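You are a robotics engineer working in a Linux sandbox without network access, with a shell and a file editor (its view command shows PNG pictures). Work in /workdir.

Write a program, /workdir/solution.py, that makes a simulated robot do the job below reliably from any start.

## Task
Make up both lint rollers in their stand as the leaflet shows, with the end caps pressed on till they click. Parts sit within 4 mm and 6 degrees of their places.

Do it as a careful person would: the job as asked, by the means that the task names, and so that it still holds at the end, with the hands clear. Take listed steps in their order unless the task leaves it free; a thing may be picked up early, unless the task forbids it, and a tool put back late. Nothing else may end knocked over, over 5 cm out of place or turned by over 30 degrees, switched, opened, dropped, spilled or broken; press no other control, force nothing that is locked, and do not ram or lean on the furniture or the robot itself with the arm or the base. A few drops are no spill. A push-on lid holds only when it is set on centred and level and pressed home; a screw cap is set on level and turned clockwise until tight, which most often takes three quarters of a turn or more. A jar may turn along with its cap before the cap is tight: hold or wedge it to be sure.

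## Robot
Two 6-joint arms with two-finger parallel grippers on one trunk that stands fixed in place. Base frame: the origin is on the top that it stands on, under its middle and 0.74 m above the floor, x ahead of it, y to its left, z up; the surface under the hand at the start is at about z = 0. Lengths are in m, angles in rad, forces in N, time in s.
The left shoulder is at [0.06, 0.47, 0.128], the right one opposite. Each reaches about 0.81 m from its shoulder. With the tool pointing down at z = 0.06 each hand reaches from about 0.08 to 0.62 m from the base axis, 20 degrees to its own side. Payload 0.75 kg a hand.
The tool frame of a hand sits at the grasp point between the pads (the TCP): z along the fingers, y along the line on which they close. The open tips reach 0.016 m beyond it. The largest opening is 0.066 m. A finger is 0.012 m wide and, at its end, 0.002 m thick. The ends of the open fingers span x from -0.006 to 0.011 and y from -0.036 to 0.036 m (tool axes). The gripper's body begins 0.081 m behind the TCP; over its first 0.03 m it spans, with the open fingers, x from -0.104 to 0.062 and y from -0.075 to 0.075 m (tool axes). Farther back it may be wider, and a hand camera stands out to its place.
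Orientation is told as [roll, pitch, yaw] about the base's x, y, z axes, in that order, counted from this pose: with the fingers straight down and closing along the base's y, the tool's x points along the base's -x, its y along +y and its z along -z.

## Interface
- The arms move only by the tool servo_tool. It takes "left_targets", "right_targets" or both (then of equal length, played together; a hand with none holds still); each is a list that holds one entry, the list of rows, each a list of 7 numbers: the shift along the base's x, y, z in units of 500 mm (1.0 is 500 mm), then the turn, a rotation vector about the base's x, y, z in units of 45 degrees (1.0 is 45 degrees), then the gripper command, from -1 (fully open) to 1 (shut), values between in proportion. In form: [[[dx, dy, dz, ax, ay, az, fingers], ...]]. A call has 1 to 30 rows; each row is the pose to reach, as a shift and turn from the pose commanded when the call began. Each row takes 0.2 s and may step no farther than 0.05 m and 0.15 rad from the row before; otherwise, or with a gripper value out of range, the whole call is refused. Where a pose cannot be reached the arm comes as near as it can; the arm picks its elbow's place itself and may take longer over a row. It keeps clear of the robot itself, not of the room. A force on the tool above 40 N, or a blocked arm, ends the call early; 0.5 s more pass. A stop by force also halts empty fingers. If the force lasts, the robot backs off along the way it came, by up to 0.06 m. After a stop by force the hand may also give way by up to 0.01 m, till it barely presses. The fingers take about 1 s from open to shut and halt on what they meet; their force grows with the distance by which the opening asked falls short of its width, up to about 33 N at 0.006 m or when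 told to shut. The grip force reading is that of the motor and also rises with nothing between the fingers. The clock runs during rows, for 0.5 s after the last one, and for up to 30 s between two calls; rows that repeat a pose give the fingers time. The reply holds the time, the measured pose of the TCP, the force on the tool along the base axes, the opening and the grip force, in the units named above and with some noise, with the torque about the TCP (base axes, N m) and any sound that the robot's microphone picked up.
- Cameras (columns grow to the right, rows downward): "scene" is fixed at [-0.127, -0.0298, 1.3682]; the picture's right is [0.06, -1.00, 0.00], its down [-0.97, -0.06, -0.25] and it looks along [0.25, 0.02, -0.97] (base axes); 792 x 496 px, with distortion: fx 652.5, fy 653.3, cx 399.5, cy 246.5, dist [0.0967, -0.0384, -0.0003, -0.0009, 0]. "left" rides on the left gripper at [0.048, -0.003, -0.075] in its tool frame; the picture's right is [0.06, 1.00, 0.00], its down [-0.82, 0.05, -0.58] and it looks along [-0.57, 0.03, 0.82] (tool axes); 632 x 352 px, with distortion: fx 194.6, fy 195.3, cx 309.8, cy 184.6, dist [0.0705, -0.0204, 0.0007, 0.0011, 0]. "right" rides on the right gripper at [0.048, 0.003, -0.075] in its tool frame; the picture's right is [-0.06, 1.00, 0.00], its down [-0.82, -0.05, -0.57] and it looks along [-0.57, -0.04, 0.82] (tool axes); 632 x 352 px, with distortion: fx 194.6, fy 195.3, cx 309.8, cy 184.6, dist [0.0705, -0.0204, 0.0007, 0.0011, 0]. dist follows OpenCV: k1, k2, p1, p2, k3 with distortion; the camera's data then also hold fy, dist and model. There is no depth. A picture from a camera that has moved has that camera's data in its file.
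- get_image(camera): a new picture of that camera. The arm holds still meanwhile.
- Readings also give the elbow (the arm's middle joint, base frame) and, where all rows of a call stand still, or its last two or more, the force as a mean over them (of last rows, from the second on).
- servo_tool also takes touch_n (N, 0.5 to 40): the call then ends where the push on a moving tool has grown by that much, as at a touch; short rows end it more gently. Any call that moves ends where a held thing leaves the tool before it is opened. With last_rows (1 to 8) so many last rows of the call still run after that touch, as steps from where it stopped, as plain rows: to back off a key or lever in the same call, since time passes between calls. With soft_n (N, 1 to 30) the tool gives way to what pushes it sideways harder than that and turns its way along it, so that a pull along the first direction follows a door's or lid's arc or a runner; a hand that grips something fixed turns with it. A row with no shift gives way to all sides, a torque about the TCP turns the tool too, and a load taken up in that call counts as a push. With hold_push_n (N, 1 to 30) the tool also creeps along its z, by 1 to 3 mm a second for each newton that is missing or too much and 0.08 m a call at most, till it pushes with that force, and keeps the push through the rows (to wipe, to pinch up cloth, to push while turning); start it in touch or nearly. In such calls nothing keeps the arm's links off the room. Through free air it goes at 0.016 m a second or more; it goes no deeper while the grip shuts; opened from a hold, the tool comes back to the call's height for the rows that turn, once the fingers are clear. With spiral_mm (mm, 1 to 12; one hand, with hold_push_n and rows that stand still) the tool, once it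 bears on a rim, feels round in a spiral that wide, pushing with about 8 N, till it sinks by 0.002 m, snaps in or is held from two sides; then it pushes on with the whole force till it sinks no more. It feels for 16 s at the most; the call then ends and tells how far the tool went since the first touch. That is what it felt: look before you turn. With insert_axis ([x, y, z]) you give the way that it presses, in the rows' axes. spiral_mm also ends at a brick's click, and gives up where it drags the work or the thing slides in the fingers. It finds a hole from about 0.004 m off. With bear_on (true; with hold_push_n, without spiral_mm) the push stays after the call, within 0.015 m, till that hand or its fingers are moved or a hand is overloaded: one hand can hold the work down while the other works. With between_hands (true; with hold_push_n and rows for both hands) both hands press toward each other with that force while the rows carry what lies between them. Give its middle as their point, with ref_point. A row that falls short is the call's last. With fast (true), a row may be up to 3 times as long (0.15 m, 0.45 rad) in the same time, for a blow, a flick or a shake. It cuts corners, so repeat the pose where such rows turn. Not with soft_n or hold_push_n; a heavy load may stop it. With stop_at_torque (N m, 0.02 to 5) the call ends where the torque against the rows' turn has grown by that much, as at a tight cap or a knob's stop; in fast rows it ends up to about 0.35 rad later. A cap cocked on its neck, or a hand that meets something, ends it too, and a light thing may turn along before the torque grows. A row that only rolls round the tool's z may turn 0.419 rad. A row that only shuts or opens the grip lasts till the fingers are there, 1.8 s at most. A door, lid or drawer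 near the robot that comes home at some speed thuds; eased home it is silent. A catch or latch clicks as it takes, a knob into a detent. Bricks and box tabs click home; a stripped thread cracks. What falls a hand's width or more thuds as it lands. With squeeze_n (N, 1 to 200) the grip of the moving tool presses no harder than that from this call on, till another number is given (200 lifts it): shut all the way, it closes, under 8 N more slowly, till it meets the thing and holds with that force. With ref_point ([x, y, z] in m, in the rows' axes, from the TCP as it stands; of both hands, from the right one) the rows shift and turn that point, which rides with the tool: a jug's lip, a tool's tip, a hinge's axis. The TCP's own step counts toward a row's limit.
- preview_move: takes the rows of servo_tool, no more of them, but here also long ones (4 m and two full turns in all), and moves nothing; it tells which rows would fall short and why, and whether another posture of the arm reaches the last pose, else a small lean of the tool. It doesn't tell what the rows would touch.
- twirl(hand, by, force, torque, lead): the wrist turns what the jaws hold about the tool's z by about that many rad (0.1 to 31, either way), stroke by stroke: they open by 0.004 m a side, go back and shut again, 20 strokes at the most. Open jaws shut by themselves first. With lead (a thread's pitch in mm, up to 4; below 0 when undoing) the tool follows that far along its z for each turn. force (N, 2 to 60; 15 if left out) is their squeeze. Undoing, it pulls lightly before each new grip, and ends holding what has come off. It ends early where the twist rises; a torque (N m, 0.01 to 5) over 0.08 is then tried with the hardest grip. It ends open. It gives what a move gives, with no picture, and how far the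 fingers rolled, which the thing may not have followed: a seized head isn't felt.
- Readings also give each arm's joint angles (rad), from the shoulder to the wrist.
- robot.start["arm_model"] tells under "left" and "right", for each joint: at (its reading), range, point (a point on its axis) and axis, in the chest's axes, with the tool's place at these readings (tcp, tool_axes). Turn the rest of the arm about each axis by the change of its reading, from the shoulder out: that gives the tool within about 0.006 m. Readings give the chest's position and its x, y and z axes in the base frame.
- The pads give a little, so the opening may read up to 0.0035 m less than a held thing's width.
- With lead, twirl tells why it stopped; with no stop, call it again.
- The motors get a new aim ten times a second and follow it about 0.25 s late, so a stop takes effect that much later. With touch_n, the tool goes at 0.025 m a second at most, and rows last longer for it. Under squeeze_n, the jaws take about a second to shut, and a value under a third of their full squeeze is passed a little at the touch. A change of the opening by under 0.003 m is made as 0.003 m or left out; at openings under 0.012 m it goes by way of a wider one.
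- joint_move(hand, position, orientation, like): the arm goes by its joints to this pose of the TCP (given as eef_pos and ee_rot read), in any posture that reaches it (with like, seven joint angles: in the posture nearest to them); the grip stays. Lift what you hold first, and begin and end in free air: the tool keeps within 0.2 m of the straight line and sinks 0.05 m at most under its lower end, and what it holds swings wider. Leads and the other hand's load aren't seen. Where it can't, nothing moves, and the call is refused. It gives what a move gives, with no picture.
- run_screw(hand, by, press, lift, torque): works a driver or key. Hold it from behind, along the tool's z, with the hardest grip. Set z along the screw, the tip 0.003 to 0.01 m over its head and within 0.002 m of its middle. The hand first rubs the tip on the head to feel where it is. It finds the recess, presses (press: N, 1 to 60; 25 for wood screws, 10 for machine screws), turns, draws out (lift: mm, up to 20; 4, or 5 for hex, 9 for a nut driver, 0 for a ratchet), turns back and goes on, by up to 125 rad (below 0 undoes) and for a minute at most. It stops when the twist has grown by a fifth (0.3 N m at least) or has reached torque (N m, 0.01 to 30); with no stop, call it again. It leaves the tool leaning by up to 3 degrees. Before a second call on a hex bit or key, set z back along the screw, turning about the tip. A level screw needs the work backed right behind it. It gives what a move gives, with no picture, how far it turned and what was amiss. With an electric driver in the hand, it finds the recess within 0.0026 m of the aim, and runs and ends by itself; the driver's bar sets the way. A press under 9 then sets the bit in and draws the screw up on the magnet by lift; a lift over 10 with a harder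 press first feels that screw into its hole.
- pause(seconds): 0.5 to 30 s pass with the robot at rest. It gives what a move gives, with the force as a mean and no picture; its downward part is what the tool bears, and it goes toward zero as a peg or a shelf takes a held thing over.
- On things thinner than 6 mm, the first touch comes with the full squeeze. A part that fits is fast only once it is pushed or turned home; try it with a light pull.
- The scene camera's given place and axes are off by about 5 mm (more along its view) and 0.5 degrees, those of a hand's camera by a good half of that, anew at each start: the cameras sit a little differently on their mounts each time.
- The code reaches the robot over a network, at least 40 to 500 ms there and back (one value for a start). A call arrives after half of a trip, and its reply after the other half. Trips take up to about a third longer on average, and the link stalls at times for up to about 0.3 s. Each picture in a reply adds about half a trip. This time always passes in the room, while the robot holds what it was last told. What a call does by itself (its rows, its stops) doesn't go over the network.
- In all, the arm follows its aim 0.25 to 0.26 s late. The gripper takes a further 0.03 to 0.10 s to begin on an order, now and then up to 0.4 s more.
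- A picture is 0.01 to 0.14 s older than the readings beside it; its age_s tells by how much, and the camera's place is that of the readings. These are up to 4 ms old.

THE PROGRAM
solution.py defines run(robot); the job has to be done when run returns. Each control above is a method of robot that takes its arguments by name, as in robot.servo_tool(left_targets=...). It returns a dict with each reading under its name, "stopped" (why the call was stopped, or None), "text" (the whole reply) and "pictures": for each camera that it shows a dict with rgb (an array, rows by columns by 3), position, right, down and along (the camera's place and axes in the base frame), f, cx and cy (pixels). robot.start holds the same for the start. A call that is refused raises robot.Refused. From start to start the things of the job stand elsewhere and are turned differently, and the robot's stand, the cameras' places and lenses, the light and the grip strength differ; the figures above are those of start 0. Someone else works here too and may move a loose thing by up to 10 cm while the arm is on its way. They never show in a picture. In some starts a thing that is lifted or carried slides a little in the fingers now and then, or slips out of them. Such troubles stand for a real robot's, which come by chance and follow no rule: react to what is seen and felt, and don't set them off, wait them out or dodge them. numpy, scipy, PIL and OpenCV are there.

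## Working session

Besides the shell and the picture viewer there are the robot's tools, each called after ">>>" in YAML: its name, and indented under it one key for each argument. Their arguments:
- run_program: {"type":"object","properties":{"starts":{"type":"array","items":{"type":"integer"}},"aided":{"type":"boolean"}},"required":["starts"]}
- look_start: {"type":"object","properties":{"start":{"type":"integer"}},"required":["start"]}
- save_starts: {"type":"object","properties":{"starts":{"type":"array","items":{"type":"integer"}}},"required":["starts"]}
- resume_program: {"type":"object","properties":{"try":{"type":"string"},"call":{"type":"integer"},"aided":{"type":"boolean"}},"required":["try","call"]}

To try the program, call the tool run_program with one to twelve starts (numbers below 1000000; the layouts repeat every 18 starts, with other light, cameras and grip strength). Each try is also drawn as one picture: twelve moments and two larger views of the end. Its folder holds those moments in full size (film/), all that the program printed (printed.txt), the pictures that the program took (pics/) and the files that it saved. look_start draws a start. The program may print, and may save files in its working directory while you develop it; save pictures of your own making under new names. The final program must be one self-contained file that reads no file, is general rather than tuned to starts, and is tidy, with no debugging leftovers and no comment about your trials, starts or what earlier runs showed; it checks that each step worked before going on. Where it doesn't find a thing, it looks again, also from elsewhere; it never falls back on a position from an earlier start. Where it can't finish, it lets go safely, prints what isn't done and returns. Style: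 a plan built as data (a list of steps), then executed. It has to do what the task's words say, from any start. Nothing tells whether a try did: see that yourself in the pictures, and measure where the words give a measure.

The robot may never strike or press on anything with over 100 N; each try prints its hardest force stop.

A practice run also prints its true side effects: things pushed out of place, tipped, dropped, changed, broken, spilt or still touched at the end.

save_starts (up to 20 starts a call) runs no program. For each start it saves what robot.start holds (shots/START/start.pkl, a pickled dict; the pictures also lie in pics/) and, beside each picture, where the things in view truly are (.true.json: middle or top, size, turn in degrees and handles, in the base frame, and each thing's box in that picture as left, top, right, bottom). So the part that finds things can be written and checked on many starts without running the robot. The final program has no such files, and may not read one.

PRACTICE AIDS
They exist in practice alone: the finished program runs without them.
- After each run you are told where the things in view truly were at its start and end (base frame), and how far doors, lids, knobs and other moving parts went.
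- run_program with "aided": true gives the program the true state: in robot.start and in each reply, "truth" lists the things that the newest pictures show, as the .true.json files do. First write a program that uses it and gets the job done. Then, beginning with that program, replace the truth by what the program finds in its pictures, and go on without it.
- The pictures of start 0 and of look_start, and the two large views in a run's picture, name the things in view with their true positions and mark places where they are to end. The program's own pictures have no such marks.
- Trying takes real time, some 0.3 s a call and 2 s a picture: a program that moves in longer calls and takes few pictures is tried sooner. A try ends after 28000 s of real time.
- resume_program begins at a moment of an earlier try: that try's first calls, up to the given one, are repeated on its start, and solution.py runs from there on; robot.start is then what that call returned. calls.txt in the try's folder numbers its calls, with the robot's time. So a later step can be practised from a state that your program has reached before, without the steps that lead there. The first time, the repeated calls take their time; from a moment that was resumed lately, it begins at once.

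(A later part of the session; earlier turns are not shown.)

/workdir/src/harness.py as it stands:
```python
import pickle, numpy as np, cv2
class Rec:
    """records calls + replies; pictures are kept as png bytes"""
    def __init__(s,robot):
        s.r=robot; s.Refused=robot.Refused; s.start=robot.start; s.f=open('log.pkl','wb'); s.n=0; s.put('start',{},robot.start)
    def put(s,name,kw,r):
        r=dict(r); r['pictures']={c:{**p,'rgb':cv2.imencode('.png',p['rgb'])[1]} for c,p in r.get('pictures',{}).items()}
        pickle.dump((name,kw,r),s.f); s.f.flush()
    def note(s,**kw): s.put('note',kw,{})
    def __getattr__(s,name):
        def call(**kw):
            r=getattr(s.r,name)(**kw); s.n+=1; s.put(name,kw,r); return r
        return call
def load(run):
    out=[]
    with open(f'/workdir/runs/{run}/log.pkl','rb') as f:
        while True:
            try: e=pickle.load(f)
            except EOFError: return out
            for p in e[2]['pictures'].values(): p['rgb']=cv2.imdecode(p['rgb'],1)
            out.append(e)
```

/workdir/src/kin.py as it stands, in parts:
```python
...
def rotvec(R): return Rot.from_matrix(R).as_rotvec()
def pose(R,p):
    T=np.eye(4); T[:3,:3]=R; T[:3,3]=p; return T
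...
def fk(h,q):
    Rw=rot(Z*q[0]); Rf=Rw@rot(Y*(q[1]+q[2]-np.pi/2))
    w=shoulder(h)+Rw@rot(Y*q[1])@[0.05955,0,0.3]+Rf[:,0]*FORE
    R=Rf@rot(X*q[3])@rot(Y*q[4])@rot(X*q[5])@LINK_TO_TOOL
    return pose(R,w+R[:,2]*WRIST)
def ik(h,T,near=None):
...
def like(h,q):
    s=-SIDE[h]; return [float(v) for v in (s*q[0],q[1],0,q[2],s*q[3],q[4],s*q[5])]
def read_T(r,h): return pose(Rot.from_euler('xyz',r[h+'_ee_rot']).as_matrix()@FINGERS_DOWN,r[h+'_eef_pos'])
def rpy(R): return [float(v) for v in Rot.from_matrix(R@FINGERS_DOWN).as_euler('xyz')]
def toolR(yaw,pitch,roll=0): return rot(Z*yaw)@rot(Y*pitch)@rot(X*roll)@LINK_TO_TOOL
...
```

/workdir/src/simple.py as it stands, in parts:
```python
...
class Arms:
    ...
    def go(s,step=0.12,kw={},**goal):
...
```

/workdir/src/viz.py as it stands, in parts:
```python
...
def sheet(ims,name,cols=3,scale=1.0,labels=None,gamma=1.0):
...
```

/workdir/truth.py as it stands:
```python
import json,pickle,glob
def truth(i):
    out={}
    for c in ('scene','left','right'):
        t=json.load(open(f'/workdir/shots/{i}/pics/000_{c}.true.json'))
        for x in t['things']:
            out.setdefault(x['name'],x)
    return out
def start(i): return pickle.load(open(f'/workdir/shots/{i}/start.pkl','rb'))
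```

View /workdir/start0/pics/000_scene.png

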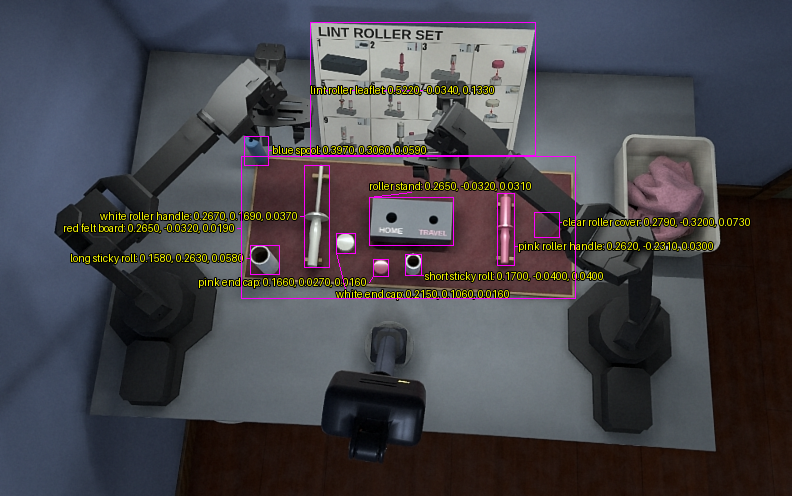

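```bash
cd /workdir && cat t3.py; echo ------; cat t7.py; echo -----; cat t2.py | head -60; python3 -c "
from truth import *
for k,v in truth(0).items(): print(v)
s=start(0); print(s.keys()); print(s['pictures']['left'].keys())
"
```

```text
import sys,time,pickle; sys.path.insert(0,'src')
import kin
from core import *
np.set_printoptions(precision=1,suppress=True,linewidth=170)
reg=pickle.load(open('reg2.pkl','rb'))
def chain(h,q):
    R0=rot(Z*q[0]); s=kin.shoulder(h); e=s+R0@rot(Y*q[1])@[.06,0,.3]; Rf=R0@rot(Y*(q[1]+q[2]-np.pi/2)); w=e+Rf[:,0]*.3
    R4=Rf@rot(X*q[3]); T=kin.fk(h,q)
    return np.array([s,s,e,w,w,w]),np.array([Z,R0[:,1],R0[:,1],Rf[:,0],R4[:,1],T[:3,2]]),T
def tau(h,q):
    P,A,T=chain(h,q); M=[((P[1]+P[2])/2,.8,1),((P[2]+P[3])/2,.85,2),(P[3]+T[:3,2]*.08-T[:3,0]*.01,.75,5)]
    return np.array([sum(m*9.81*A[j]@np.cross(c-P[j],-Z) for c,m,k in M if j<=k) for j in range(6)])
for run in reg:
  for h in ('left','right'):
    D=[g for g in reg[run] if g[0]==h]; B={}; ys=[]; Ws=[]; qs=[]
    for _,T,T0,last,C in D:
        q=kin.read_q(last,h); P,A,Tt=chain(h,q); c=T0[:3,3]; qs.append(q)
        J=np.vstack([np.cross(A,c-P).T,A.T]); t=tau(h,q)
        cx=np.cross(np.eye(3),c-kin.shoulder(h)).T
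        for k,v in dict(off=J*.02,flex=(J*t*[0,.005,.005,.02,.02,.02])[:,1:],play=(J*np.tanh(t/.05))[:,1:]*.01,mount=np.kron(np.diag([.003,.005]),Tt[:3,:3]),base=np.block([[np.eye(3)*.003,cx*.005],[np.zeros((3,3)),np.eye(3)*.005]]),
            links=np.vstack([np.array([P[2]-P[1],P[3]-P[2]]).T*.005,np.zeros((3,2))]),gain=J*q*.01).items(): B.setdefault(k,[]).append(v)
        ys.append(np.r_[T[:3,3]-c,turn_of(T[:3,:3]@T0[:3,:3].T)]); Ws.append(np.linalg.inv(np.linalg.cholesky(C+np.diag([.0003]*3+[.001]*3)**2)))
    print(run,h,len(D))
    for use in (['off','mount'],['off','mount','flex'],['off','mount','play'],['off','mount','flex','play'],['off','mount','flex','play','base'],['off','mount','flex','play','gain'],list(B)):
        H=[np.hstack([B[k][i] for k in use]) for i in range(len(D))]
        A=np.vstack([W@a for W,a in zip(Ws,H)]); b=np.hstack([W@y for W,y in zip(Ws,ys)])
        x=np.linalg.solve(A.T@A+np.eye(A.shape[1]),A.T@b); r=np.array([y-a@x for y,a in zip(ys,H)])
        print('  ',use,'chi %.2f'%np.std(b-A@x),r.std(0)*1000)
        if len(use)==4: print('      off',x[:6]*20,'mount',x[6:9]*3,x[9:12]*5,'flex',x[12:17]*[5,5,20,20,20],'play',x[17:]*10)
------
exec(open('t6.py').read().split('v=View(sets')[0])
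# lines: endpoints (x, y from the half opening, z) mm; outward dir
LN=np.array([[[4.5,0,18],[-4,0,17]],[[-6,0.3,14],[-29.5,7,-45]],[[5.5,2.5,17],[15.5,16,-20]],[[22.5,11,-42],[22.5,22,-42]]],float)
OUT=np.array([[0,-1,1],[-.3,-1,0],[1,0,1],[1,0,1.]])
class Fing:
    def __init__(s,o): s.o=o
    def edges(s,eye,focal):
        R=[];s.meta={}
        for sg in (1,-1):
            for k,(l,out) in enumerate(zip(LN,OUT)):
                a,b=(l*MM+Y*s.o/2)*[1,sg,1]; r=line_edge(a,b,out*[1,sg,1],DARK,(.0008,.002,.0015,.001)[k]); R.append(r)
                for i,p in enumerate(r): s.meta[tuple(p[:3])]=(k,(i+.5)/len(r),sg)
        return np.vstack(R)
    def hides(s,eye,p): return np.zeros(len(p),bool)
G=[]
for h,ps in sets:
    cam=Frame(M[h]); vs=[]
    for p,o in ps:
        v=View(p); v.T=np.eye(4); v.parent=cam; vs.append((v,Thing('f',np.eye(4),shape=Fing(o))))
    G.append((h,cam,vs))
for it in range(8):
    H=np.eye(24)/3**2; b=np.zeros(24); xs=[]; sup=[]
    for h,cam,vs in G:
        cam.T=M[h]; lo=Loose(cam,.002,.3*DEG); f=Fit([vs[0][0]],[vs[0][1]],[lo]).search().refine((5,3,2) if it<3 else (3,2,1.5))
        A=[];J=[];d=[];w=[]
        for v,t in vs:
            o=Outline(v,t,[]); dd,ww=o.match(6 if it<2 else 2.5); a=np.zeros((len(dd),4,2,3))
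            for i,p in enumerate(o.local):
                k,u,sg=t.shape.meta[tuple(p)]; a[i,k]=np.outer([1-u,u],o.pull[i]*[1,sg,1]*MM)
            A.append(a.reshape(-1,24)); J.append(o.slopes([lo])); d.append(dd); w.append(ww/(1+(dd/(4 if it<2 else 1))**2)**2)
        A,J,d,w=np.vstack(A),np.vstack(J),np.hstack(d),np.hstack(w)
        C=np.linalg.inv(J.T*w@J+np.eye(6)*3); B=A.T*w@J
        H+=A.T*w@A-B@C@B.T; b+=A.T*w@d-B@C@(J.T*w@d-3*f.x); xs.append(lo.basis@f.x*1000); sup.append(support([vs[0][0]],vs[0][1])[0])
    LN+=np.linalg.solve(H,b).reshape(4,2,3); print(it,np.mean(xs,0),np.std(xs,0),np.round([np.mean(sup),np.min(sup)],2).tolist())
print(np.round(LN,1).tolist()); print(np.sqrt(np.diag(f.doubt()))*1000)
sheet([overlay(v,[t],s=1)[120:] for h,c,vs in G[:6] for v,t in vs[::2]][:9],'a',3,gamma=.7)
-----
import sys,time,pickle; sys.path.insert(0,'src')
from harness import *; from viz import *; import kin; from truth import *
from shapefit import *
np.set_printoptions(precision=2,suppress=True,linewidth=170)
reg=pickle.load(open('reg.pkl','rb')); allp=[]; out={}
for run in reg:
  L=load(run); things=[t for t in map(true_thing,truth(0).values()) if t]; views=[]
  P=[r['pictures'][k['camera']] for n,k,r in L if n=='get_image' and k['camera']!='scene']
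  for p,g in zip(P,reg[run]):
    v=View(p); v.T=g[1]; v.g=g
    m=np.ones((352,632),np.uint8); cv2.fillPoly(m,[np.array([(0,160),(250,135),(252,160),(185,352),(0,352)]),np.array([(632,175),(370,135),(366,160),(430,352),(632,352)])],0); v.free=m>0
    if np.sqrt(np.trace(g[4][:3,:3]))<.005: views.append(v)
  parts=[t for t in things if t.name not in('board','stand')]
  for t in parts: Fit(views,[t],[Loose(t,.002,(1*DEG if 'handle' in t.name else 0))],things).search().refine()
  f=Fit(views,things,[Loose(v,.004,1*DEG) for v in views]+[Loose(t,.002,1*DEG) if 'handle' in t.name else Loose(t,.002,0) for t in parts]).refine()
  for t in parts: print(t.name,t.middle*1000,t.axis*57.3,support(views,t,things))
  allp+=[(v,t,things) for v in views for t in things]
  out[run]=[(v.g[0],v.T,v.g[2],v.g[3],f.doubt(i)) for i,v in enumerate(views)]
pickle.dump(out,open('reg2.pkl','wb'))
for n in SHAPES: report(n,[p for p in allp if p[1].name==n])
{'name': 'pink roller handle', 'centre': [0.262, -0.231, 0.03], 'size': [0.035, 0.035, 0.155], 'yaw': -90.0, 'tilt': 90, 'foot_top_z': [0.01, 0.05], 'box': [497, 193, 514, 265]}
{'name': 'short sticky roll', 'centre': [0.17, -0.04, 0.04], 'size': [0.032, 0.032, 0.064], 'yaw': 31.0, 'tilt': 0, 'foot_top_z': [0.008, 0.072], 'box': [405, 254, 421, 275]}
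{'name': 'white roller handle', 'centre': [0.267, 0.169, 0.037], 'size': [0.052, 0.052, 0.224], 'yaw': -90.0, 'tilt': 90, 'foot_top_z': [0.007, 0.066], 'box': [304, 165, 329, 267]}
{'name': 'blue spool', 'centre': [0.397, 0.306, 0.059], 'size': [0.03, 0.03, 0.102], 'yaw': -71.0, 'tilt': 0, 'foot_top_z': [0.008, 0.11], 'box': [244, 136, 268, 165]}
{'name': 'long sticky roll', 'centre': [0.158, 0.263, 0.058], 'size': [0.039, 0.039, 0.1], 'yaw': -158.0, 'tilt': 0, 'foot_top_z': [0.008, 0.108], 'box': [250, 245, 279, 274]}
{'name': 'clear roller cover', 'centre': [0.279, -0.32, 0.073], 'size': [0.05, 0.05, 0.13], 'yaw': -107.0, 'tilt': 0, 'foot_top_z': [0.008, 0.138], 'box': [534, 212, 559, 237]}
{'name': 'pink end cap', 'centre': [0.166, 0.027, 0.016], 'size': [0.033, 0.033, 0.016], 'yaw': -60.0, 'tilt': 0, 'foot_top_z': [0.008, 0.024], 'box': [373, 259, 388, 276]}
{'name': 'white end cap', 'centre': [0.215, 0.106, 0.016], 'size': [0.039, 0.039, 0.016], 'yaw': -172.0, 'tilt': 0, 'foot_top_z': [0.008, 0.024], 'box': [336, 233, 355, 253]}
{'name': 'roller stand', 'centre': [0.265, -0.032, 0.031], 'size': [0.17, 0.084, 0.046], 'yaw': -90.0, 'tilt': 0, 'foot_top_z': [0.008, 0.054], 'box': [369, 197, 453, 245]}
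{'name': 'red felt board', 'centre': [0.265, -0.032, 0.019], 'size': [0.7, 0.28, 0.037], 'yaw': -90.0, 'tilt': 0, 'foot_top_z': [0.0, 0.037], 'box': [241, 156, 575, 298]}
{'name': 'lint roller leaflet', 'centre': [0.522, -0.034, 0.133], 'size': [0.42, 0.193, 0.265], 'yaw': -89.0, 'tilt': 0, 'foot_top_z': [0.0, 0.265], 'box': [310, 22, 535, 155]}
dict_keys(['stopped', 'text', 'clock', 'left_eef_pos', 'left_ee_rot', 'left_ft_force', 'left_torque', 'left_opening', 'left_finger_force', 'left_joint angles', 'left_elbow', 'right_eef_pos', 'right_ee_rot', 'right_ft_force', 'right_torque', 'right_opening', 'right_finger_force', 'right_joint angles', 'right_elbow', 'chest position', 'chest axes', 'pictures', 'arm_model'])
dict_keys(['position', 'right', 'down', 'along', 'f', 'cx', 'cy', 'fy', 'dist', 'model', 'age_s', 'rgb'])
```

```bash
cd /workdir && ls runs runs/004_start0 runs/004_start0/pics | head -80; ls pics; python3 -c "
from truth import *
import numpy as np
for i in range(18):
    t=truth(i); c=np.array(t['roller stand']['centre']) if 'roller stand' in t else None
    print(i,c, {k.replace(' sticky','').replace(' end','').replace('clear roller ',''):(tuple(np.round(v['centre'],3).tolist()),round(v['tilt'])) for k,v in t.items() if any(w in k for w in ('cap','roll ','sticky','spool','cover'))})
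"
```

```text
runs:
002_start6
003_start0
004_start0
004_start18
005_start6
005_start8

runs/004_start0:
calls.txt
film
film.png
log.pkl
pics
printed.txt
solution.py

runs/004_start0/pics:
000_left.json
000_left.png
000_right.json
000_right.png
000_scene.json
000_scene.png
004_left.json
004_left.png
005_right.json
005_right.png
013_left.json
013_left.png
014_right.json
014_right.png
016_left.json
016_left.png
017_right.json
017_right.png
019_left.json
019_left.png
020_right.json
020_right.png
022_left.json
022_left.png
023_right.json
023_right.png
031_left.json
031_left.png
032_right.json
032_right.png
034_left.json
034_left.png
035_right.json
035_right.png
038_left.json
038_left.png
039_right.json
039_right.png
041_left.json
041_left.png
042_right.json
042_right.png
044_left.json
044_left.png
045_right.json
045_right.png
048_left.json
048_left.png
049_right.json
049_right.png
053_left.json
053_left.png
054_right.json
054_right.png
057_left.json
057_left.png
058_right.json
058_right.png
061_left.json
061_left.png
062_right.json
062_right.png
a.png
leaf.png
sheet0.png
sheet1.png
sheet2.png
0 [ 0.265 -0.032  0.031] {'short roll': ((0.17, -0.04, 0.04), 0), 'blue spool': ((0.397, 0.306, 0.059), 0), 'long roll': ((0.158, 0.263, 0.058), 0), 'cover': ((0.279, -0.32, 0.073), 0), 'pink cap': ((0.166, 0.027, 0.016), 0), 'white cap': ((0.215, 0.106, 0.016), 0)}
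1 [ 0.265 -0.032  0.031] {'short roll': ((0.255, -0.323, 0.04), 0), 'blue spool': ((0.395, 0.293, 0.059), 0), 'long roll': ((0.103, 0.301, 0.05), 0), 'cover': ((0.401, -0.334, 0.073), 0), 'pink cap': ((0.114, -0.093, 0.013), 19), 'white cap': ((0.171, 0.241, 0.016), 0)}
2 [ 0.365 -0.032  0.031] {'short roll': ((0.35, -0.351, 0.04), 0), 'blue spool': ((0.235, 0.022, 0.059), 0), 'long roll': ((0.446, 0.281, 0.058), 0), 'cover': ((0.426, -0.353, 0.073), 0), 'pink cap': ((0.202, -0.079, 0.008), 0), 'white cap': ((0.214, 0.204, 0.013), 17)}
3 [0.365 0.018 0.031] {'short roll': ((0.325, -0.369, 0.032), 0), 'blue spool': ((0.269, 0.336, 0.059), 0), 'long roll': ((0.268, 0.12, 0.058), 0), 'cover': ((0.406, -0.272, 0.073), 0), 'pink cap': ((0.526, -0.324, 0.008), 0), 'white cap': ((0.497, 0.315, 0.016), 0)}
4 [0.365 0.068 0.031] {'short roll': ((0.28, 0.106, 0.04), 0), 'blue spool': ((0.352, 0.393, 0.059), 0), 'long roll': ((0.45, 0.373, 0.058), 0), 'cover': ((0.131, -0.176, 0.025), 90), 'pink cap': ((0.427, -0.253, 0.016), 0), 'white cap': ((0.201, 0.305, 0.008), 0)}
5 [ 0.265 -0.032  0.031] {'short roll': ((0.335, -0.304, 0.04), 0), 'blue spool': ((0.137, -0.064, 0.059), 0), 'long roll': ((0.494, 0.277, 0.019), 90), 'cover': ((0.293, -0.379, 0.073), 0), 'pink cap': ((0.153, -0.126, 0.016), 0), 'white cap': ((0.171, 0.302, 0.016), 0)}
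6 [0.365 0.068 0.031] {'short roll': ((0.497, -0.167, 0.04), 0), 'blue spool': ((0.462, 0.407, 0.059), 0), 'long roll': ((0.583, 0.347, 0.02), 90), 'cover': ((0.266, -0.003, 0.073), 0), 'pink cap': ((0.315, -0.195, 0.016), 0), 'white cap': ((0.246, 0.372, 0.016), 0)}
7 [0.365 0.068 0.031] {'short roll': ((0.562, -0.267, 0.016), 90), 'blue spool': ((0.504, 0.41, 0.059), 0), 'long roll': ((0.378, 0.369, 0.058), 0), 'cover': ((0.314, -0.211, 0.073), 0), 'pink cap': ((0.203, 0.129, 0.008), 0), 'white cap': ((0.213, 0.308, 0.013), 16)}
8 [ 0.315 -0.032  0.031] {'short roll': ((0.221, -0.112, 0.04), 0), 'blue spool': ((0.228, -0.02, 0.059), 0), 'long roll': ((0.208, 0.061, 0.058), 0), 'cover': ((0.286, -0.309, 0.073), 0), 'pink cap': ((0.466, -0.322, 0.013), 19), 'white cap': ((0.172, -0.043, 0.015), 25)}
9 [0.365 0.018 0.031] {'short roll': ((0.2, -0.147, 0.032), 0), 'blue spool': ((0.246, 0.11, 0.059), 0), 'long roll': ((0.144, 0.195, 0.019), 90), 'cover': ((0.43, -0.307, 0.073), 0), 'pink cap': ((0.208, 0.012, 0.008), 0), 'white cap': ((0.219, 0.296, 0.014), 21)}
10 [0.265 0.018 0.031] {'short roll': ((0.38, -0.304, 0.04), 0), 'blue spool': ((0.213, 0.353, 0.059), 0), 'long roll': ((0.365, 0.448, 0.019), 90), 'cover': ((0.183, -0.042, 0.073), 0), 'pink cap': ((0.298, -0.262, 0.016), 0), 'white cap': ((0.118, 0.244, 0.014), 20)}
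11 [ 0.315 -0.032  0.031] {'short roll': ((0.424, -0.414, 0.032), 0), 'blue spool': ((0.224, 0.287, 0.059), 0), 'long roll': ((0.151, 0.298, 0.05), 0), 'cover': ((0.32, -0.414, 0.065), 0), 'pink cap': ((0.165, -0.13, 0.013), 20), 'white cap': ((0.4, 0.356, 0.008), 0)}
12 [0.315 0.018 0.031] {'short roll': ((0.188, -0.191, 0.04), 0), 'blue spool': ((0.278, 0.361, 0.059), 0), 'long roll': ((0.326, 0.283, 0.058), 0), 'cover': ((0.442, -0.313, 0.073), 0), 'pink cap': ((0.359, -0.368, 0.008), 0), 'white cap': ((0.188, 0.051, 0.016), 0)}
13 [ 0.265 -0.032  0.031] {'short roll': ((0.213, -0.3, 0.04), 0), 'blue spool': ((0.306, 0.349, 0.051), 0), 'long roll': ((0.376, 0.305, 0.058), 0), 'cover': ((0.146, -0.086, 0.073), 0), 'pink cap': ((0.106, -0.216, 0.008), 0), 'white cap': ((0.17, 0.281, 0.016), 0)}
14 [0.215 0.018 0.031] {'short roll': ((0.222, -0.254, 0.04), 0), 'blue spool': ((0.291, 0.309, 0.059), 0), 'long roll': ((0.312, 0.456, 0.02), 90), 'cover': ((0.1, -0.021, 0.073), 0), 'pink cap': ((0.34, -0.32, 0.016), 0), 'white cap': ((0.099, 0.068, 0.016), 0)}
15 [ 0.265 -0.032  0.031] {'short roll': ((0.273, -0.325, 0.04), 0), 'blue spool': ((0.41, 0.345, 0.051), 0), 'long roll': ((0.126, 0.074, 0.058), 0), 'cover': ((0.327, -0.413, 0.065), 0), 'pink cap': ((0.325, -0.315, 0.016), 0), 'white cap': ((0.421, 0.273, 0.012), 14)}
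16 [0.365 0.018 0.031] {'short roll': ((0.347, -0.313, 0.04), 0), 'blue spool': ((0.273, 0.122, 0.059), 0), 'long roll': ((0.146, 0.027, 0.019), 90), 'cover': ((0.246, -0.223, 0.073), 0), 'pink cap': ((0.255, -0.079, 0.016), 0), 'white cap': ((0.41, 0.328, 0.016), 0)}
17 [0.265 0.018 0.031] {'short roll': ((0.26, -0.281, 0.04), 0), 'blue spool': ((0.222, 0.346, 0.059), 0), 'long roll': ((0.141, 0.083, 0.058), 0), 'cover': ((0.278, -0.37, 0.065), 0), 'pink cap': ((0.141, -0.191, 0.016), 0), 'white cap': ((0.306, 0.328, 0.016), 0)}
```

View /workdir/pics/leaf.png

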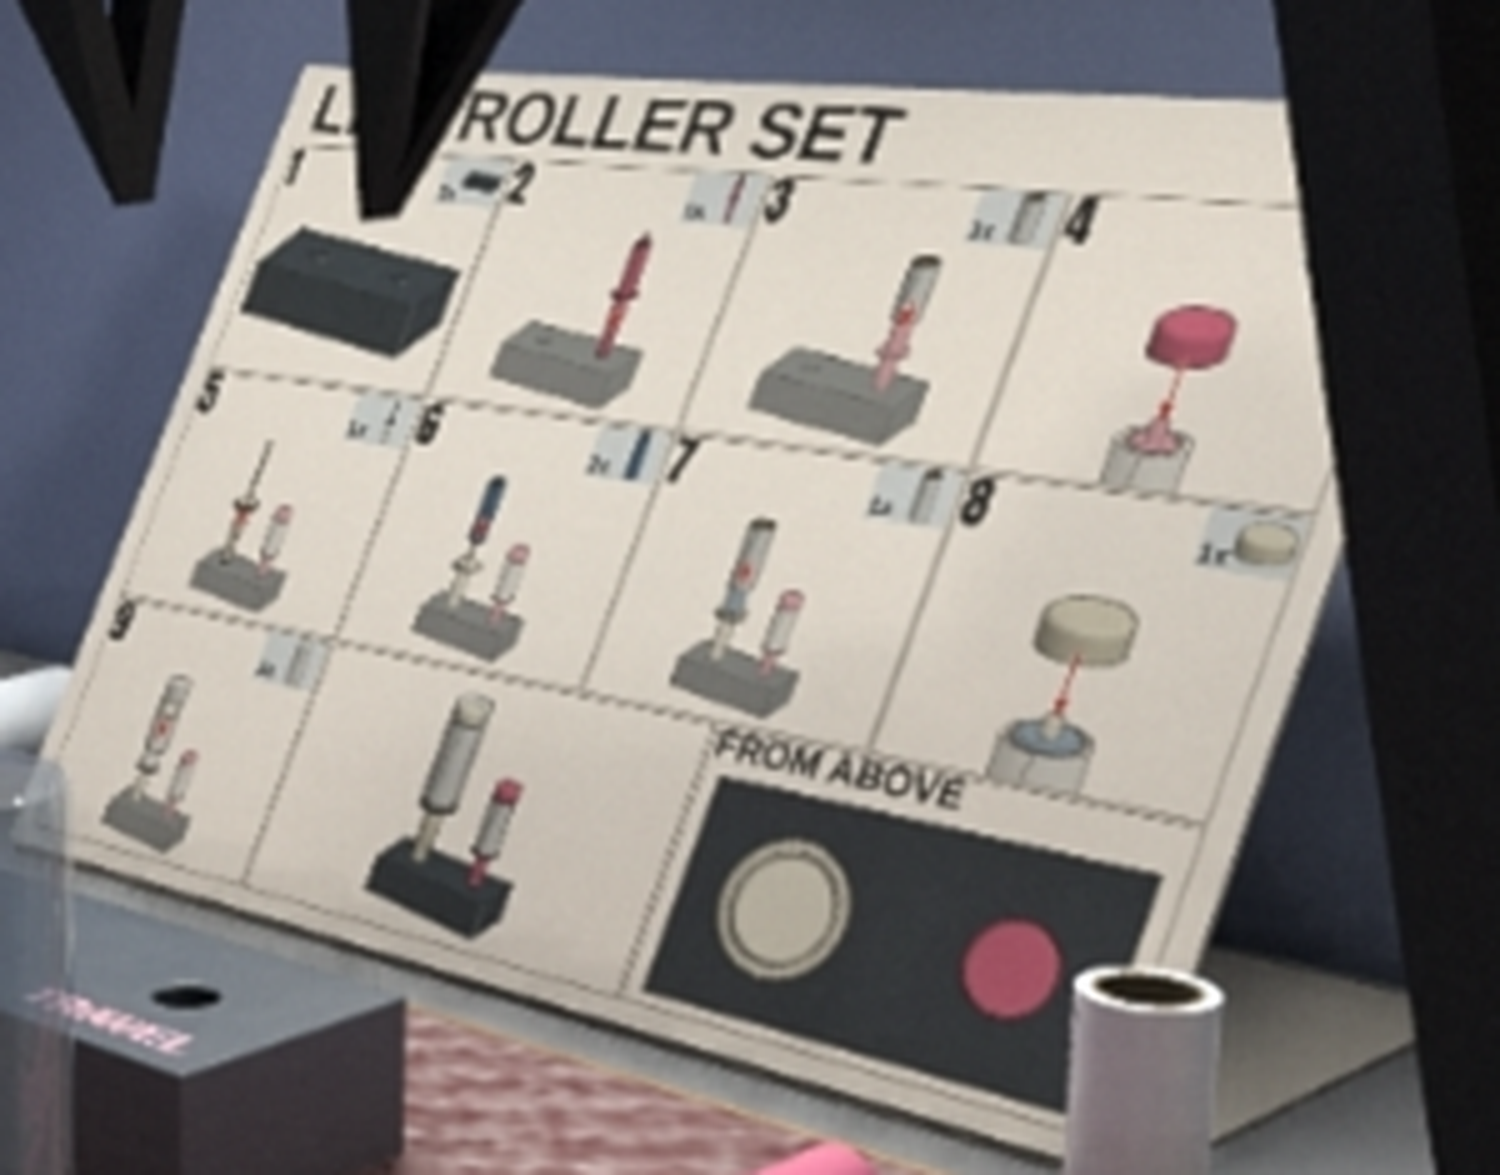

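```bash
cd /workdir && python3 -c "
import sys; sys.path.insert(0,'src')
from viz import *; from harness import *
L=load('004_start0')
P=[r['pictures'][k['camera']]['rgb'] for n,k,r in L if n=='get_image' and k['camera']!='scene']
sheet(P[2::4],'a',3,0.9)
"; cat runs/005_start6/out.txt | head -60
```

```text
go     [ 0.  0.  0. -0. -0.  0.] [-0.8 37.3 -6.4 -5.  14.8 13.5] [9.9, 12.5, 2.7]
pause  [ 0.  0.  0. -0. -0.  0.] [-0.3 36.1 -4.1 -6.3  9.7 11.5] [8.8, 12.8, 3.2]
pause  [ 0.  0.  0. -0. -0.  0.] [-0.2 35.7 -3.3 -6.4  9.3 11.6] [7.3, 12.6, 2.5]
pause  [ 0.  0.  0. -0. -0.  0.] [ 0.2 34.7 -2.1 -6.7  9.1 12.2] [6.0, 11.3, 1.0]
pause  [ 0.  0.  0. -0. -0.  0.] [-0.  32.4 -0.  -4.8  7.3  8.9] [5.3, 8.6, -0.3]
step   [ 4.  8.  6.  4.  4.  4.] [-3.1 24.3  1.4 -0.7  0.4 -2.1] [7.2, 10.3, 4.1]
step   [  8.  16.  12.   8.   8.   8.] [-5.  16.1 -1.4 -0.6 -3.6 -5.7] [3.5, 3.3, 1.2]
step   [ 12.  24.  18.  12.  12.  12.] [-2.4  7.1 -2.6 -1.1  0.5 -2.3] [2.6, 3.3, 4.3]
step   [ 16.  32.  24.  16.  16.  16.] [-3.4  0.7 -0.8  2.5 -1.8 -5.9] [1.4, 0.8, 4.5]
step   [ 20.  40.  30.  20.  20.  20.] [ 2.4  2.2 -1.7 -8.4  2.2  4.6] [0.0, -0.7, 2.6]
step   [ 24.  48.  36.  24.  24.  24.] [-0.6  1.3 -2.7 -2.3  2.1  0.4] [1.5, 1.5, 4.5]
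step   [ 28.  56.  42.  28.  28.  28.] [-1.5  2.1 -3.8 -2.6  1.3 -3.2] [0.8, -0.1, 4.7]
step   [ 32.  64.  48.  32.  32.  32.] [-1.   0.8  1.2  0.6  0.2 -1.9] [1.1, -1.4, 3.7]
step   [ 36.  72.  54.  36.  36.  36.] [ 0.9  0.9 -2.9 -5.3  0.8  2.9] [0.8, 1.0, 4.6]
pause  [ 36.  72.  54.  36.  36.  36.] [ 2.1  1.9 -1.9 -6.   2.7  4.7] [1.1, 0.4, 4.0]
step   [ 32.  64.  48.  32.  32.  32.] [ 3.4  9.7  5.  -3.1  6.1  7. ] [-2.2, -3.2, -1.0]
step   [ 28.  56.  42.  28.  28.  28.] [ 4.4 17.9  8.7 -4.5 10.3 12.2] [-5.0, -7.3, -3.8]
step   [ 24.  48.  36.  24.  24.  24.] [ 6.1 25.7 11.9 -6.   9.5 13.2] [-3.2, -2.3, -5.3]
step   [ 20.  40.  30.  20.  20.  20.] [ 2.3 33.1 12.3  3.2  7.4 -1.9] [0.1, 0.8, -5.7]
step   [ 16.  32.  24.  16.  16.  16.] [ 0.6 35.7 12.2  8.3  6.3 -5.7] [0.3, 1.6, -6.4]
step   [ 12.  24.  18.  12.  12.  12.] [ 2.9 36.8 14.   0.5  5.3 -1.8] [0.7, 0.4, -7.1]
step   [  8.  16.  12.   8.   8.   8.] [  1.4  37.3  12.6   2.2   8.1   1.8] [0.1, 1.6, -6.8]
step   [ 4.  8.  6.  4.  4.  4.] [ 2.9 36.6 11.9 -2.1  6.5  2. ] [-0.7, 0.2, -7.4]
step   [ 0.  0.  0. -0. -0.  0.] [-1.7 33.1 15.8  7.3  5.3 -5.9] [-0.6, 0.6, -6.2]
pause  [ 0.  0.  0. -0. -0.  0.] [-1.1 31.9 11.8  6.8  7.5 -5. ] [0.5, 2.0, -5.4]
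slow   [ 60.  60.  60.  60.  60.  60.] [-3.   3.9  2.4 -4.2 -7.5  1.6] [-0.4, 0.6, 4.3]
pause  [ 60.  60.  60.  60.  60.  60.] [-3.3  4.4  2.6 -1.1 -4.1 -0.6] [0.4, 0.0, 2.7]
slow   [-60. -60. -60. -60. -60. -60.] [-1.  34.2 16.1  9.8  1.9 -8.7] [1.4, 1.5, -5.5]
pause  [-60. -60. -60. -60. -60. -60.] [-0.1 34.5 11.3  5.8  3.2 -5.3] [1.6, 3.3, -4.9]
slow   [ 60.  60.  60.  60.  60.  60.] [-4.3  0.4  2.9  1.5 -5.1 -7.2] [0.8, -0.8, 3.1]
pause  [ 60.  60.  60.  60.  60.  60.] [-0.2  2.8  2.3 -4.9 -0.2  1.6] [-0.6, -2.3, 2.1]
slow   [-60. -60. -60. -60. -60. -60.] [ 1.4 32.1 15.4  6.2  7.9 -3.1] [-0.7, 1.3, -7.1]
pause  [-60. -60. -60. -60. -60. -60.] [ 1.2 30.8 14.8  3.9  6.7 -1.1] [0.4, 0.8, -8.4]
```

View /workdir/pics/a.png

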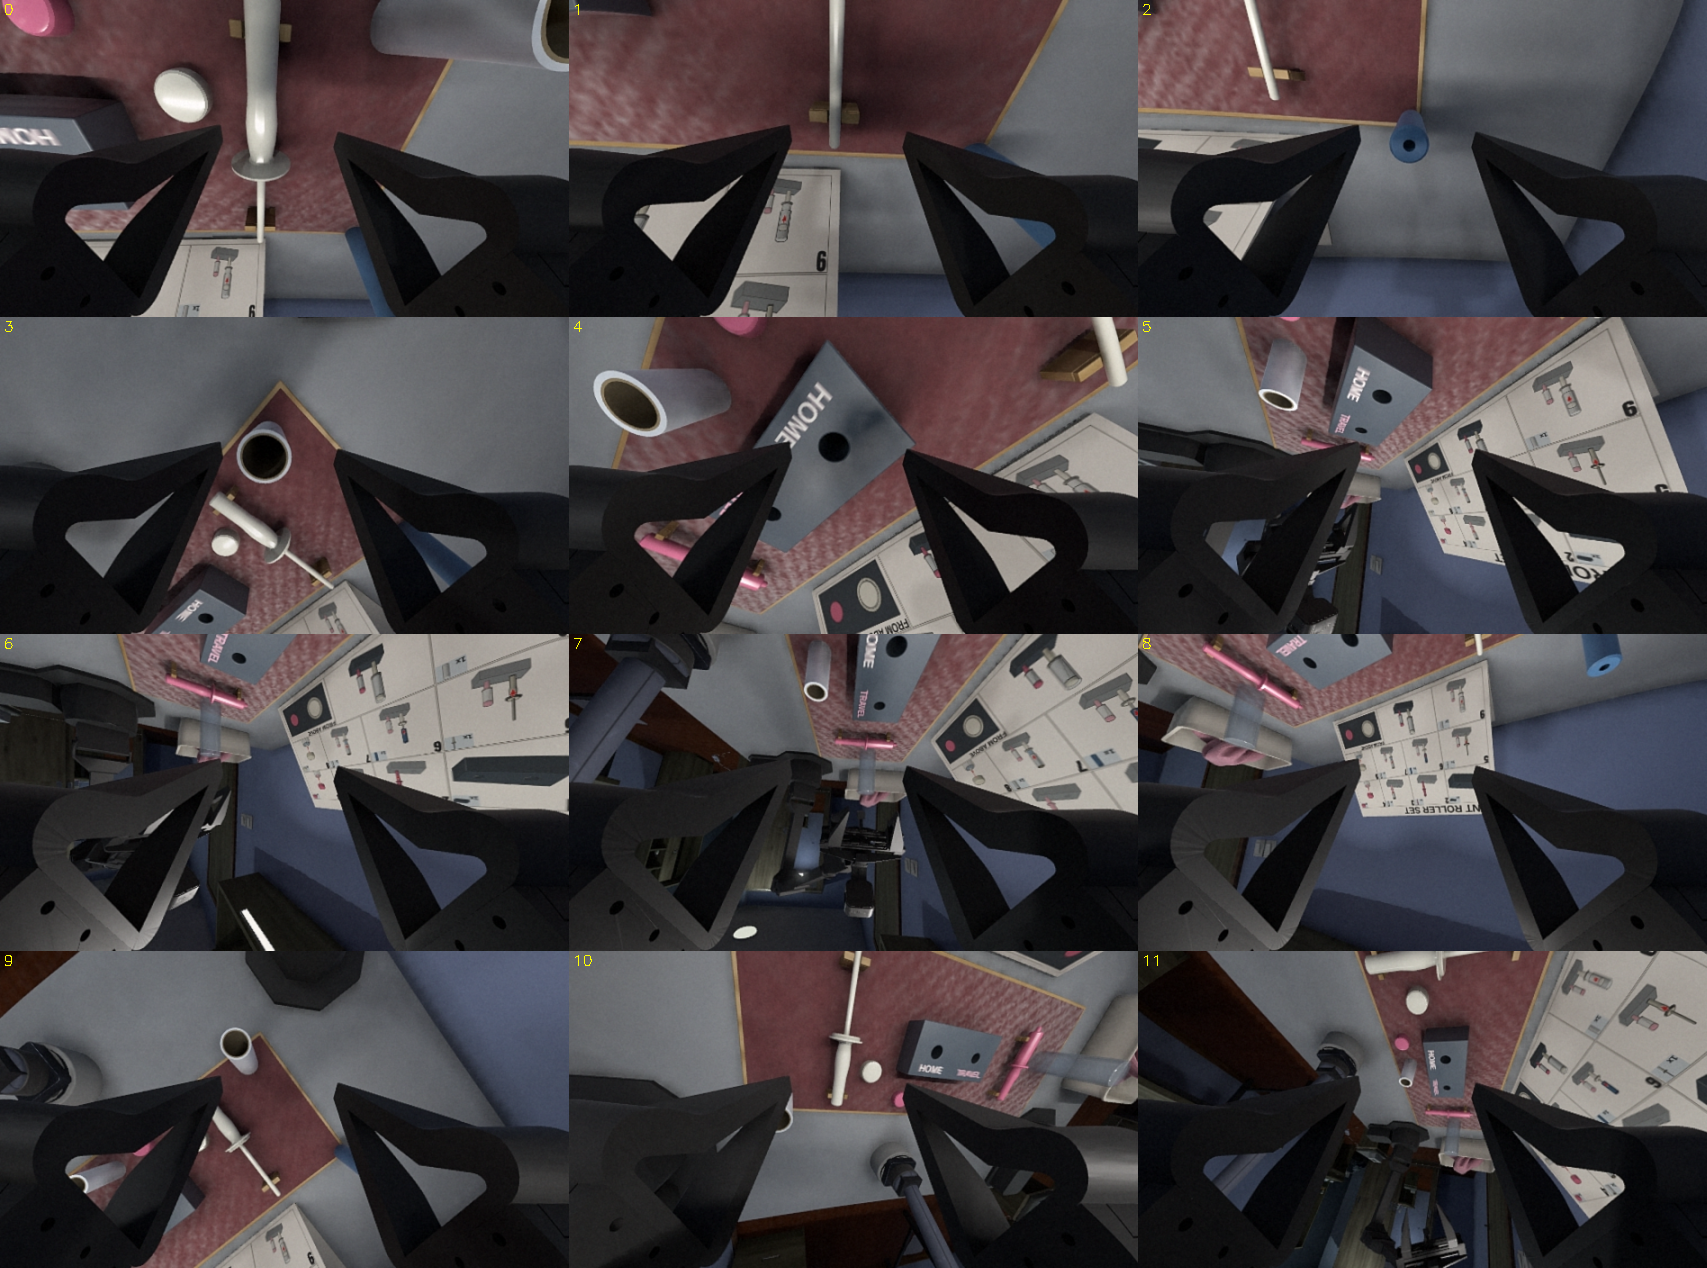

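```bash
cd /workdir && cat > solution.py <<'EOF'
import sys; sys.path.insert(0,'/workdir/src')
from simple import *
from harness import Rec
D=np.radians
np.set_printoptions(precision=1,suppress=True,linewidth=170,sign=' ')
def run(robot):
    robot=Rec(robot); A=Arms(robot); out=open('out.txt','w'); h='right'
    g=ik(h,pose(toolR(D(35),D(40)),(.27,-.08,.2)),A.q[h]); A.go(left=ik('left',pose(toolR(D(-30),D(90)),(.3,.25,.25)),A.q['left'])); A.go(right=g)
    print(g,file=out)
    def rows(qs):
        T0=fk(h,A.q[h]); R=[[*((T[:3,3]-T0[:3,3])/0.5).tolist(),*(rotvec(T[:3,:3]@T0[:3,:3].T)/(np.pi/4)).tolist(),-1] for T in (fk(h,q) for q in qs)]
        A.r=robot.servo_tool(right_targets=[R]); A.q[h]=qs[-1]
    def jm(q):
        T=fk(h,q); A.r=robot.joint_move(hand=h,position=T[:3,3].tolist(),orientation=rpy(T[:3,:3]),like=like(h,q)); A.q[h]=q
    f=np.array([3.5,16.5,7,4,5.5,3.5])*1e-3; a=g-2*f-.012
    def lin(a,b,n): return [a+(b-a)*(k+1)/n for k in range(n)]
    tests=dict(jm=lambda:(jm(a),jm(g)), one=lambda:(rows([a]),rows([g])), five=lambda:(rows(lin(g,a,5)),rows(lin(a,g,5))),
      dwell=lambda:(rows([a]*3),rows([g]*4)), loop=lambda:rows([a]*3+[g]*4), 
      neutral=lambda:(rows([a]*3+[a+f]),rows([g]*3+[g-f])))
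    for name,t in tests.items():
        jm(g); E=[]; t0=A.r['clock']
        for k in range(7):
            t(); T=read_T(A.r,h); G=fk(h,g)
            E.append(np.r_[(ik(h,T,g)-g),T[:3,3]-G[:3,3],rotvec(T[:3,:3]@G[:3,:3].T),np.array(A.r[h+'_ft_force'])/1000]*1000)
        E=np.array(E); print(name,'t',(A.r['clock']-t0)/7,'\n mean',E.mean(0),'\n std ',E.std(0),'\n pos',E[:,6:9].T.round(1).tolist(),file=out,flush=True)
    print(A.r['text'],file=out)
EOF
```

```text
(no output)
```

>>> run_program:
  starts: [0]
  aided: true

```text
start 0: the program ran to its end; ended at 109 s after 87 calls; force stops 0; side effects: none; picture: runs/006_start0/film.png
truly, at the start (base frame, m): pink roller handle middle [0.262, -0.231, 0.03], turned -90.0 degrees; short sticky roll middle [0.17, -0.04, 0.04], turned 31.0 degrees; white roller handle middle [0.267, 0.169, 0.037], turned -90.0 degrees; blue spool middle [0.397, 0.306, 0.059], turned -71.0 degrees; long sticky roll middle [0.158, 0.263, 0.058], turned -158.0 degrees; clear roller cover middle [0.279, -0.32, 0.073], turned -107.0 degrees; pink end cap middle [0.166, 0.027, 0.016], turned -60.0 degrees; white end cap middle [0.215, 0.106, 0.016], turned -172.0 degrees; roller stand middle [0.265, -0.032, 0.031], turned -90.0 degrees; red felt board middle [0.265, -0.032, 0.019], turned -90.0 degrees; lint roller leaflet middle [0.522, -0.034, 0.133], turned -89.0 degrees
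truly, at the end (base frame, m): pink roller handle middle [0.262, -0.231, 0.03], turned -90.0 degrees; short sticky roll middle [0.17, -0.04, 0.04], turned 31.0 degrees; white roller handle middle [0.267, 0.169, 0.037], turned -90.0 degrees; blue spool middle [0.397, 0.306, 0.059], turned -71.0 degrees; long sticky roll middle [0.158, 0.263, 0.058], turned -158.0 degrees; clear roller cover middle [0.279, -0.32, 0.073], turned -107.0 degrees; pink end cap middle [0.166, 0.027, 0.016], turned -60.0 degrees; white end cap middle [0.215, 0.106, 0.016], turned -172.0 degrees; roller stand middle [0.265, -0.032, 0.031], turned -90.0 degrees; red felt board middle [0.265, -0.032, 0.019], turned -90.0 degrees; lint roller leaflet middle [0.522, -0.034, 0.133], turned -89.0 degrees
```

```bash
cd /workdir && cat runs/006_start0/out.txt; head -20 runs/006_start0/calls.txt
```

```text
[ 1.3 -0.1  2.  -0.9  0.7  1.2]
jm t 1.7 
 mean [-2.7 -0.4 -0.5 -0.3 -3.3  1.9  0.8  0.1  0.6  4.2  0.6 -1.4  1.4 -0.2  4.1] 
 std  [ 1.   0.8  1.5  2.5  2.7  4.2  0.3  0.1  0.4  1.8  1.6  2.4  0.4  0.7  0.4] 
 pos [[0.8, 0.4, 1.2, 1.4, 0.5, 0.7, 0.9], [-0.1, 0.2, 0.1, 0.1, 0.1, -0.0, 0.4], [0.2, 0.2, 0.5, 1.1, 0.1, 0.7, 1.1]]
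one t 1.6142857142857143 
 mean [-1.9  0.1 -1.  -1.9 -3.8 -0.1  0.7  0.5  0.7  2.9 -1.7  1.6  1.  -0.2  3.2] 
 std  [ 5.1  3.6  3.   5.6  2.5  9.   1.7  1.3  0.8  2.7  1.2  2.1  0.6  1.4  1.1] 
 pos [[2.4, 1.6, 1.0, 2.6, 0.7, -2.0, -1.6], [-0.2, -2.2, 0.7, 1.7, 1.0, 1.6, 1.1], [2.2, 0.9, 1.5, -0.0, 0.5, -0.5, 0.4]]
five t 3.2142857142857144 
 mean [-3.1 -1.6  2.6 -1.1 -3.8  1.4  0.8 -0.7 -0.1  2.2  0.2 -0.9  1.5 -0.   4.6] 
 std  [ 1.5  1.9  3.4  1.4  3.8  2.   0.4  0.7  0.7  1.8  1.9  2.1  0.4  0.4  0.7] 
 pos [[1.2, 0.6, 1.0, 0.7, 1.4, 0.1, 0.8], [-1.5, -1.2, 0.1, -1.4, 0.3, -1.0, 0.1], [-0.5, -0.3, 0.6, -0.4, -0.1, -1.0, 1.1]]
dwell t 2.6285714285714272 
 mean [-2.7  1.5 -1.6  0.5 -1.7 -0.9  1.   0.2  0.   0.8  0.1 -1.   1.4 -0.4  3.9] 
 std  [ 1.9  4.3  3.5  3.   3.2  4.1  0.7  1.3  0.9  3.   1.5  3.5  0.7  1.7  1.2] 
 pos [[0.7, 0.7, 0.9, 0.5, 2.7, 0.8, 0.7], [1.6, 1.0, -0.4, 0.3, 0.7, 0.7, -2.6], [0.2, 0.2, -1.6, 0.2, -0.7, 0.6, 1.3]]
loop t 2.0 
 mean [-2.1 -1.7  1.3  0.8 -2.4 -3.   0.5 -0.4  0.3  0.4 -0.5  1.2  1.5 -0.1  4. ] 
 std  [ 5.7  5.4  6.8  5.3  6.3  8.4  1.8  1.4  1.3  1.3  0.7  2.   0.6  0.6  0.7] 
 pos [[2.1, 2.2, 2.5, -0.7, 0.6, -0.8, -2.7], [-0.7, 1.8, -0.7, 1.3, -1.3, -2.5, -1.0], [2.3, 0.5, -2.4, 0.2, 0.2, 1.2, -0.1]]
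neutral t 2.857142857142857 
 mean [-4.3 -1.   2.5  0.9 -2.2 -6.2  1.2 -1.1 -0.5 -3.6 -1.3  1.  -0.8  0.2 -1.6] 
 std  [ 3.3  5.1  3.7  4.2  3.1  5.8  1.   1.2  0.9  2.5  1.6  2.7  0.9  1.7  1.2] 
 pos [[0.8, 3.1, 1.4, 0.3, 1.6, 1.7, -0.2], [-0.9, -0.9, 0.7, -0.4, -0.8, -3.3, -2.4], [-0.2, -1.1, -1.1, -1.2, -1.7, 0.8, 0.8]]
clock: 109.2
left_eef_pos: [0.2999, 0.2489, 0.243]
left_ee_rot: [0.007, 0.016, -0.52]
left_ft_force: [0.0, -0.5, 0.3]
left_torque: [0.0, -0.02, -0.01]
left_opening: 0.0659
left_finger_force: 0.1
left_joint angles: [0.747, -0.098, 0.0, 1.635, -0.003, 1.623, 0.225]
left_elbow: [0.0818, 0.45, 0.4321]
right_eef_pos: [0.2698, -0.0824, 0.2008]
right_ee_rot: [-0.003, -0.876, 0.614]
right_ft_force: [-0.7, -1.6, -2.2]
right_torque: [0.0, -0.04, 0.03]
right_opening: 0.0659
right_finger_force: 0.0
right_joint angles: [1.297, -0.098, 0.0, 2.021, -0.888, 0.679, 1.246]
right_elbow: [0.068, -0.4409, 0.4322]
right joints allow a turn about the tool's z of: [1.745, -4.189]
chest position: [-0.0001, 0.0001, 0.128]
chest axes: [[1.0, 0.0, 0.0], [0.0, 1.0, 0.0], [0.0, 0.0, 1.0]]
1 0.8 s joint_move
2 1.7 s joint_move
3 3.3 s servo_tool
4 6.3 s servo_tool
5 7.1 s joint_move
6 8.0 s joint_move
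7 8.8 s joint_move
8 9.7 s joint_move
9 10.5 s joint_move
10 11.4 s joint_move
11 12.2 s joint_move
12 13.1 s joint_move
13 13.9 s joint_move
14 14.8 s joint_move
15 15.6 s joint_move
16 16.4 s joint_move
17 17.3 s joint_move
18 18.1 s joint_move
19 19.0 s joint_move
20 19.8 s joint_move
```

```bash
cd /workdir && python3 - <<'EOF'
s=open('solution.py').read()
a=s.index("    tests=dict("); b=s.index("    for name,t in")
s=s[:a]+'''    b=g-.12*(g-a); far=g-3*(g-a)
    tests=dict(jm=lambda:(jm(a),jm(g)), one=lambda:(jm(a),rows([g])), twenty=lambda:(jm(a),rows(lin(a,g,20))), far=lambda:(jm(far),rows(lin(far,g,20))),
      tiny=lambda:(jm(a),jm(b),rows([g])), tinyjm=lambda:(jm(a),jm(b),jm(g)), still=lambda:(jm(a),jm(g),rows([g]*3)))
'''+s[b:]
open('solution.py','w').write(s)
EOF
```

```text
(no output)
```

>>> run_program:
  starts: [0,6]
  aided: true

```text
start 0: the program ran to its end; ended at 169 s after 130 calls; force stops 0; side effects: none; picture: runs/007_start0/film.png
truly, at the start (base frame, m): pink roller handle middle [0.262, -0.231, 0.03], turned -90.0 degrees; short sticky roll middle [0.17, -0.04, 0.04], turned 31.0 degrees; white roller handle middle [0.267, 0.169, 0.037], turned -90.0 degrees; blue spool middle [0.397, 0.306, 0.059], turned -71.0 degrees; long sticky roll middle [0.158, 0.263, 0.058], turned -158.0 degrees; clear roller cover middle [0.279, -0.32, 0.073], turned -107.0 degrees; pink end cap middle [0.166, 0.027, 0.016], turned -60.0 degrees; white end cap middle [0.215, 0.106, 0.016], turned -172.0 degrees; roller stand middle [0.265, -0.032, 0.031], turned -90.0 degrees; red felt board middle [0.265, -0.032, 0.019], turned -90.0 degrees; lint roller leaflet middle [0.522, -0.034, 0.133], turned -89.0 degrees
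truly, at the end (base frame, m): pink roller handle middle [0.262, -0.231, 0.03], turned -90.0 degrees; short sticky roll middle [0.17, -0.04, 0.04], turned 31.0 degrees; white roller handle middle [0.267, 0.169, 0.037], turned -90.0 degrees; blue spool middle [0.397, 0.306, 0.059], turned -71.0 degrees; long sticky roll middle [0.158, 0.263, 0.058], turned -158.0 degrees; clear roller cover middle [0.279, -0.32, 0.073], turned -107.0 degrees; pink end cap middle [0.166, 0.027, 0.016], turned -60.0 degrees; white end cap middle [0.215, 0.106, 0.016], turned -172.0 degrees; roller stand middle [0.265, -0.032, 0.031], turned -90.0 degrees; red felt board middle [0.265, -0.032, 0.019], turned -90.0 degrees; lint roller leaflet middle [0.522, -0.034, 0.133], turned -89.0 degrees

start 6: the program ran to its end; ended at 161 s after 130 calls; force stops 0; side effects: none; picture: runs/007_start6/film.png
truly, at the start (base frame, m): pink roller handle middle [0.362, -0.131, 0.03], turned -90.0 degrees; short sticky roll middle [0.497, -0.167, 0.04], turned -138.0 degrees; white roller handle middle [0.367, 0.269, 0.037], turned -90.0 degrees; blue spool middle [0.462, 0.407, 0.059], turned 116.0 degrees; long sticky roll middle [0.583, 0.347, 0.02], turned 91.0 degrees; clear roller cover middle [0.266, -0.003, 0.073], turned 111.0 degrees; pink end cap middle [0.315, -0.195, 0.016], turned 83.0 degrees; white end cap middle [0.246, 0.372, 0.016], turned -57.0 degrees; roller stand middle [0.365, 0.068, 0.031], turned -90.0 degrees; red felt board middle [0.365, 0.068, 0.019], turned -90.0 degrees; lint roller leaflet middle [0.635, 0.068, 0.133], turned -90.0 degrees
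truly, at the end (base frame, m): pink roller handle middle [0.362, -0.131, 0.03], turned -90.0 degrees; short sticky roll middle [0.497, -0.167, 0.04], turned -138.0 degrees; white roller handle middle [0.367, 0.269, 0.037], turned -90.0 degrees; blue spool middle [0.462, 0.407, 0.059], turned 116.0 degrees; long sticky roll middle [0.583, 0.347, 0.02], turned 91.0 degrees; clear roller cover middle [0.266, -0.003, 0.073], turned 111.0 degrees; pink end cap middle [0.315, -0.195, 0.016], turned 83.0 degrees; white end cap middle [0.246, 0.372, 0.016], turned -57.0 degrees; roller stand middle [0.365, 0.068, 0.031], turned -90.0 degrees; red felt board middle [0.365, 0.068, 0.019], turned -90.0 degrees; lint roller leaflet middle [0.635, 0.068, 0.133], turned -90.0 degrees; small washing tub middle [0.44, -0.452, 0.045], turned 90.0 degrees
```

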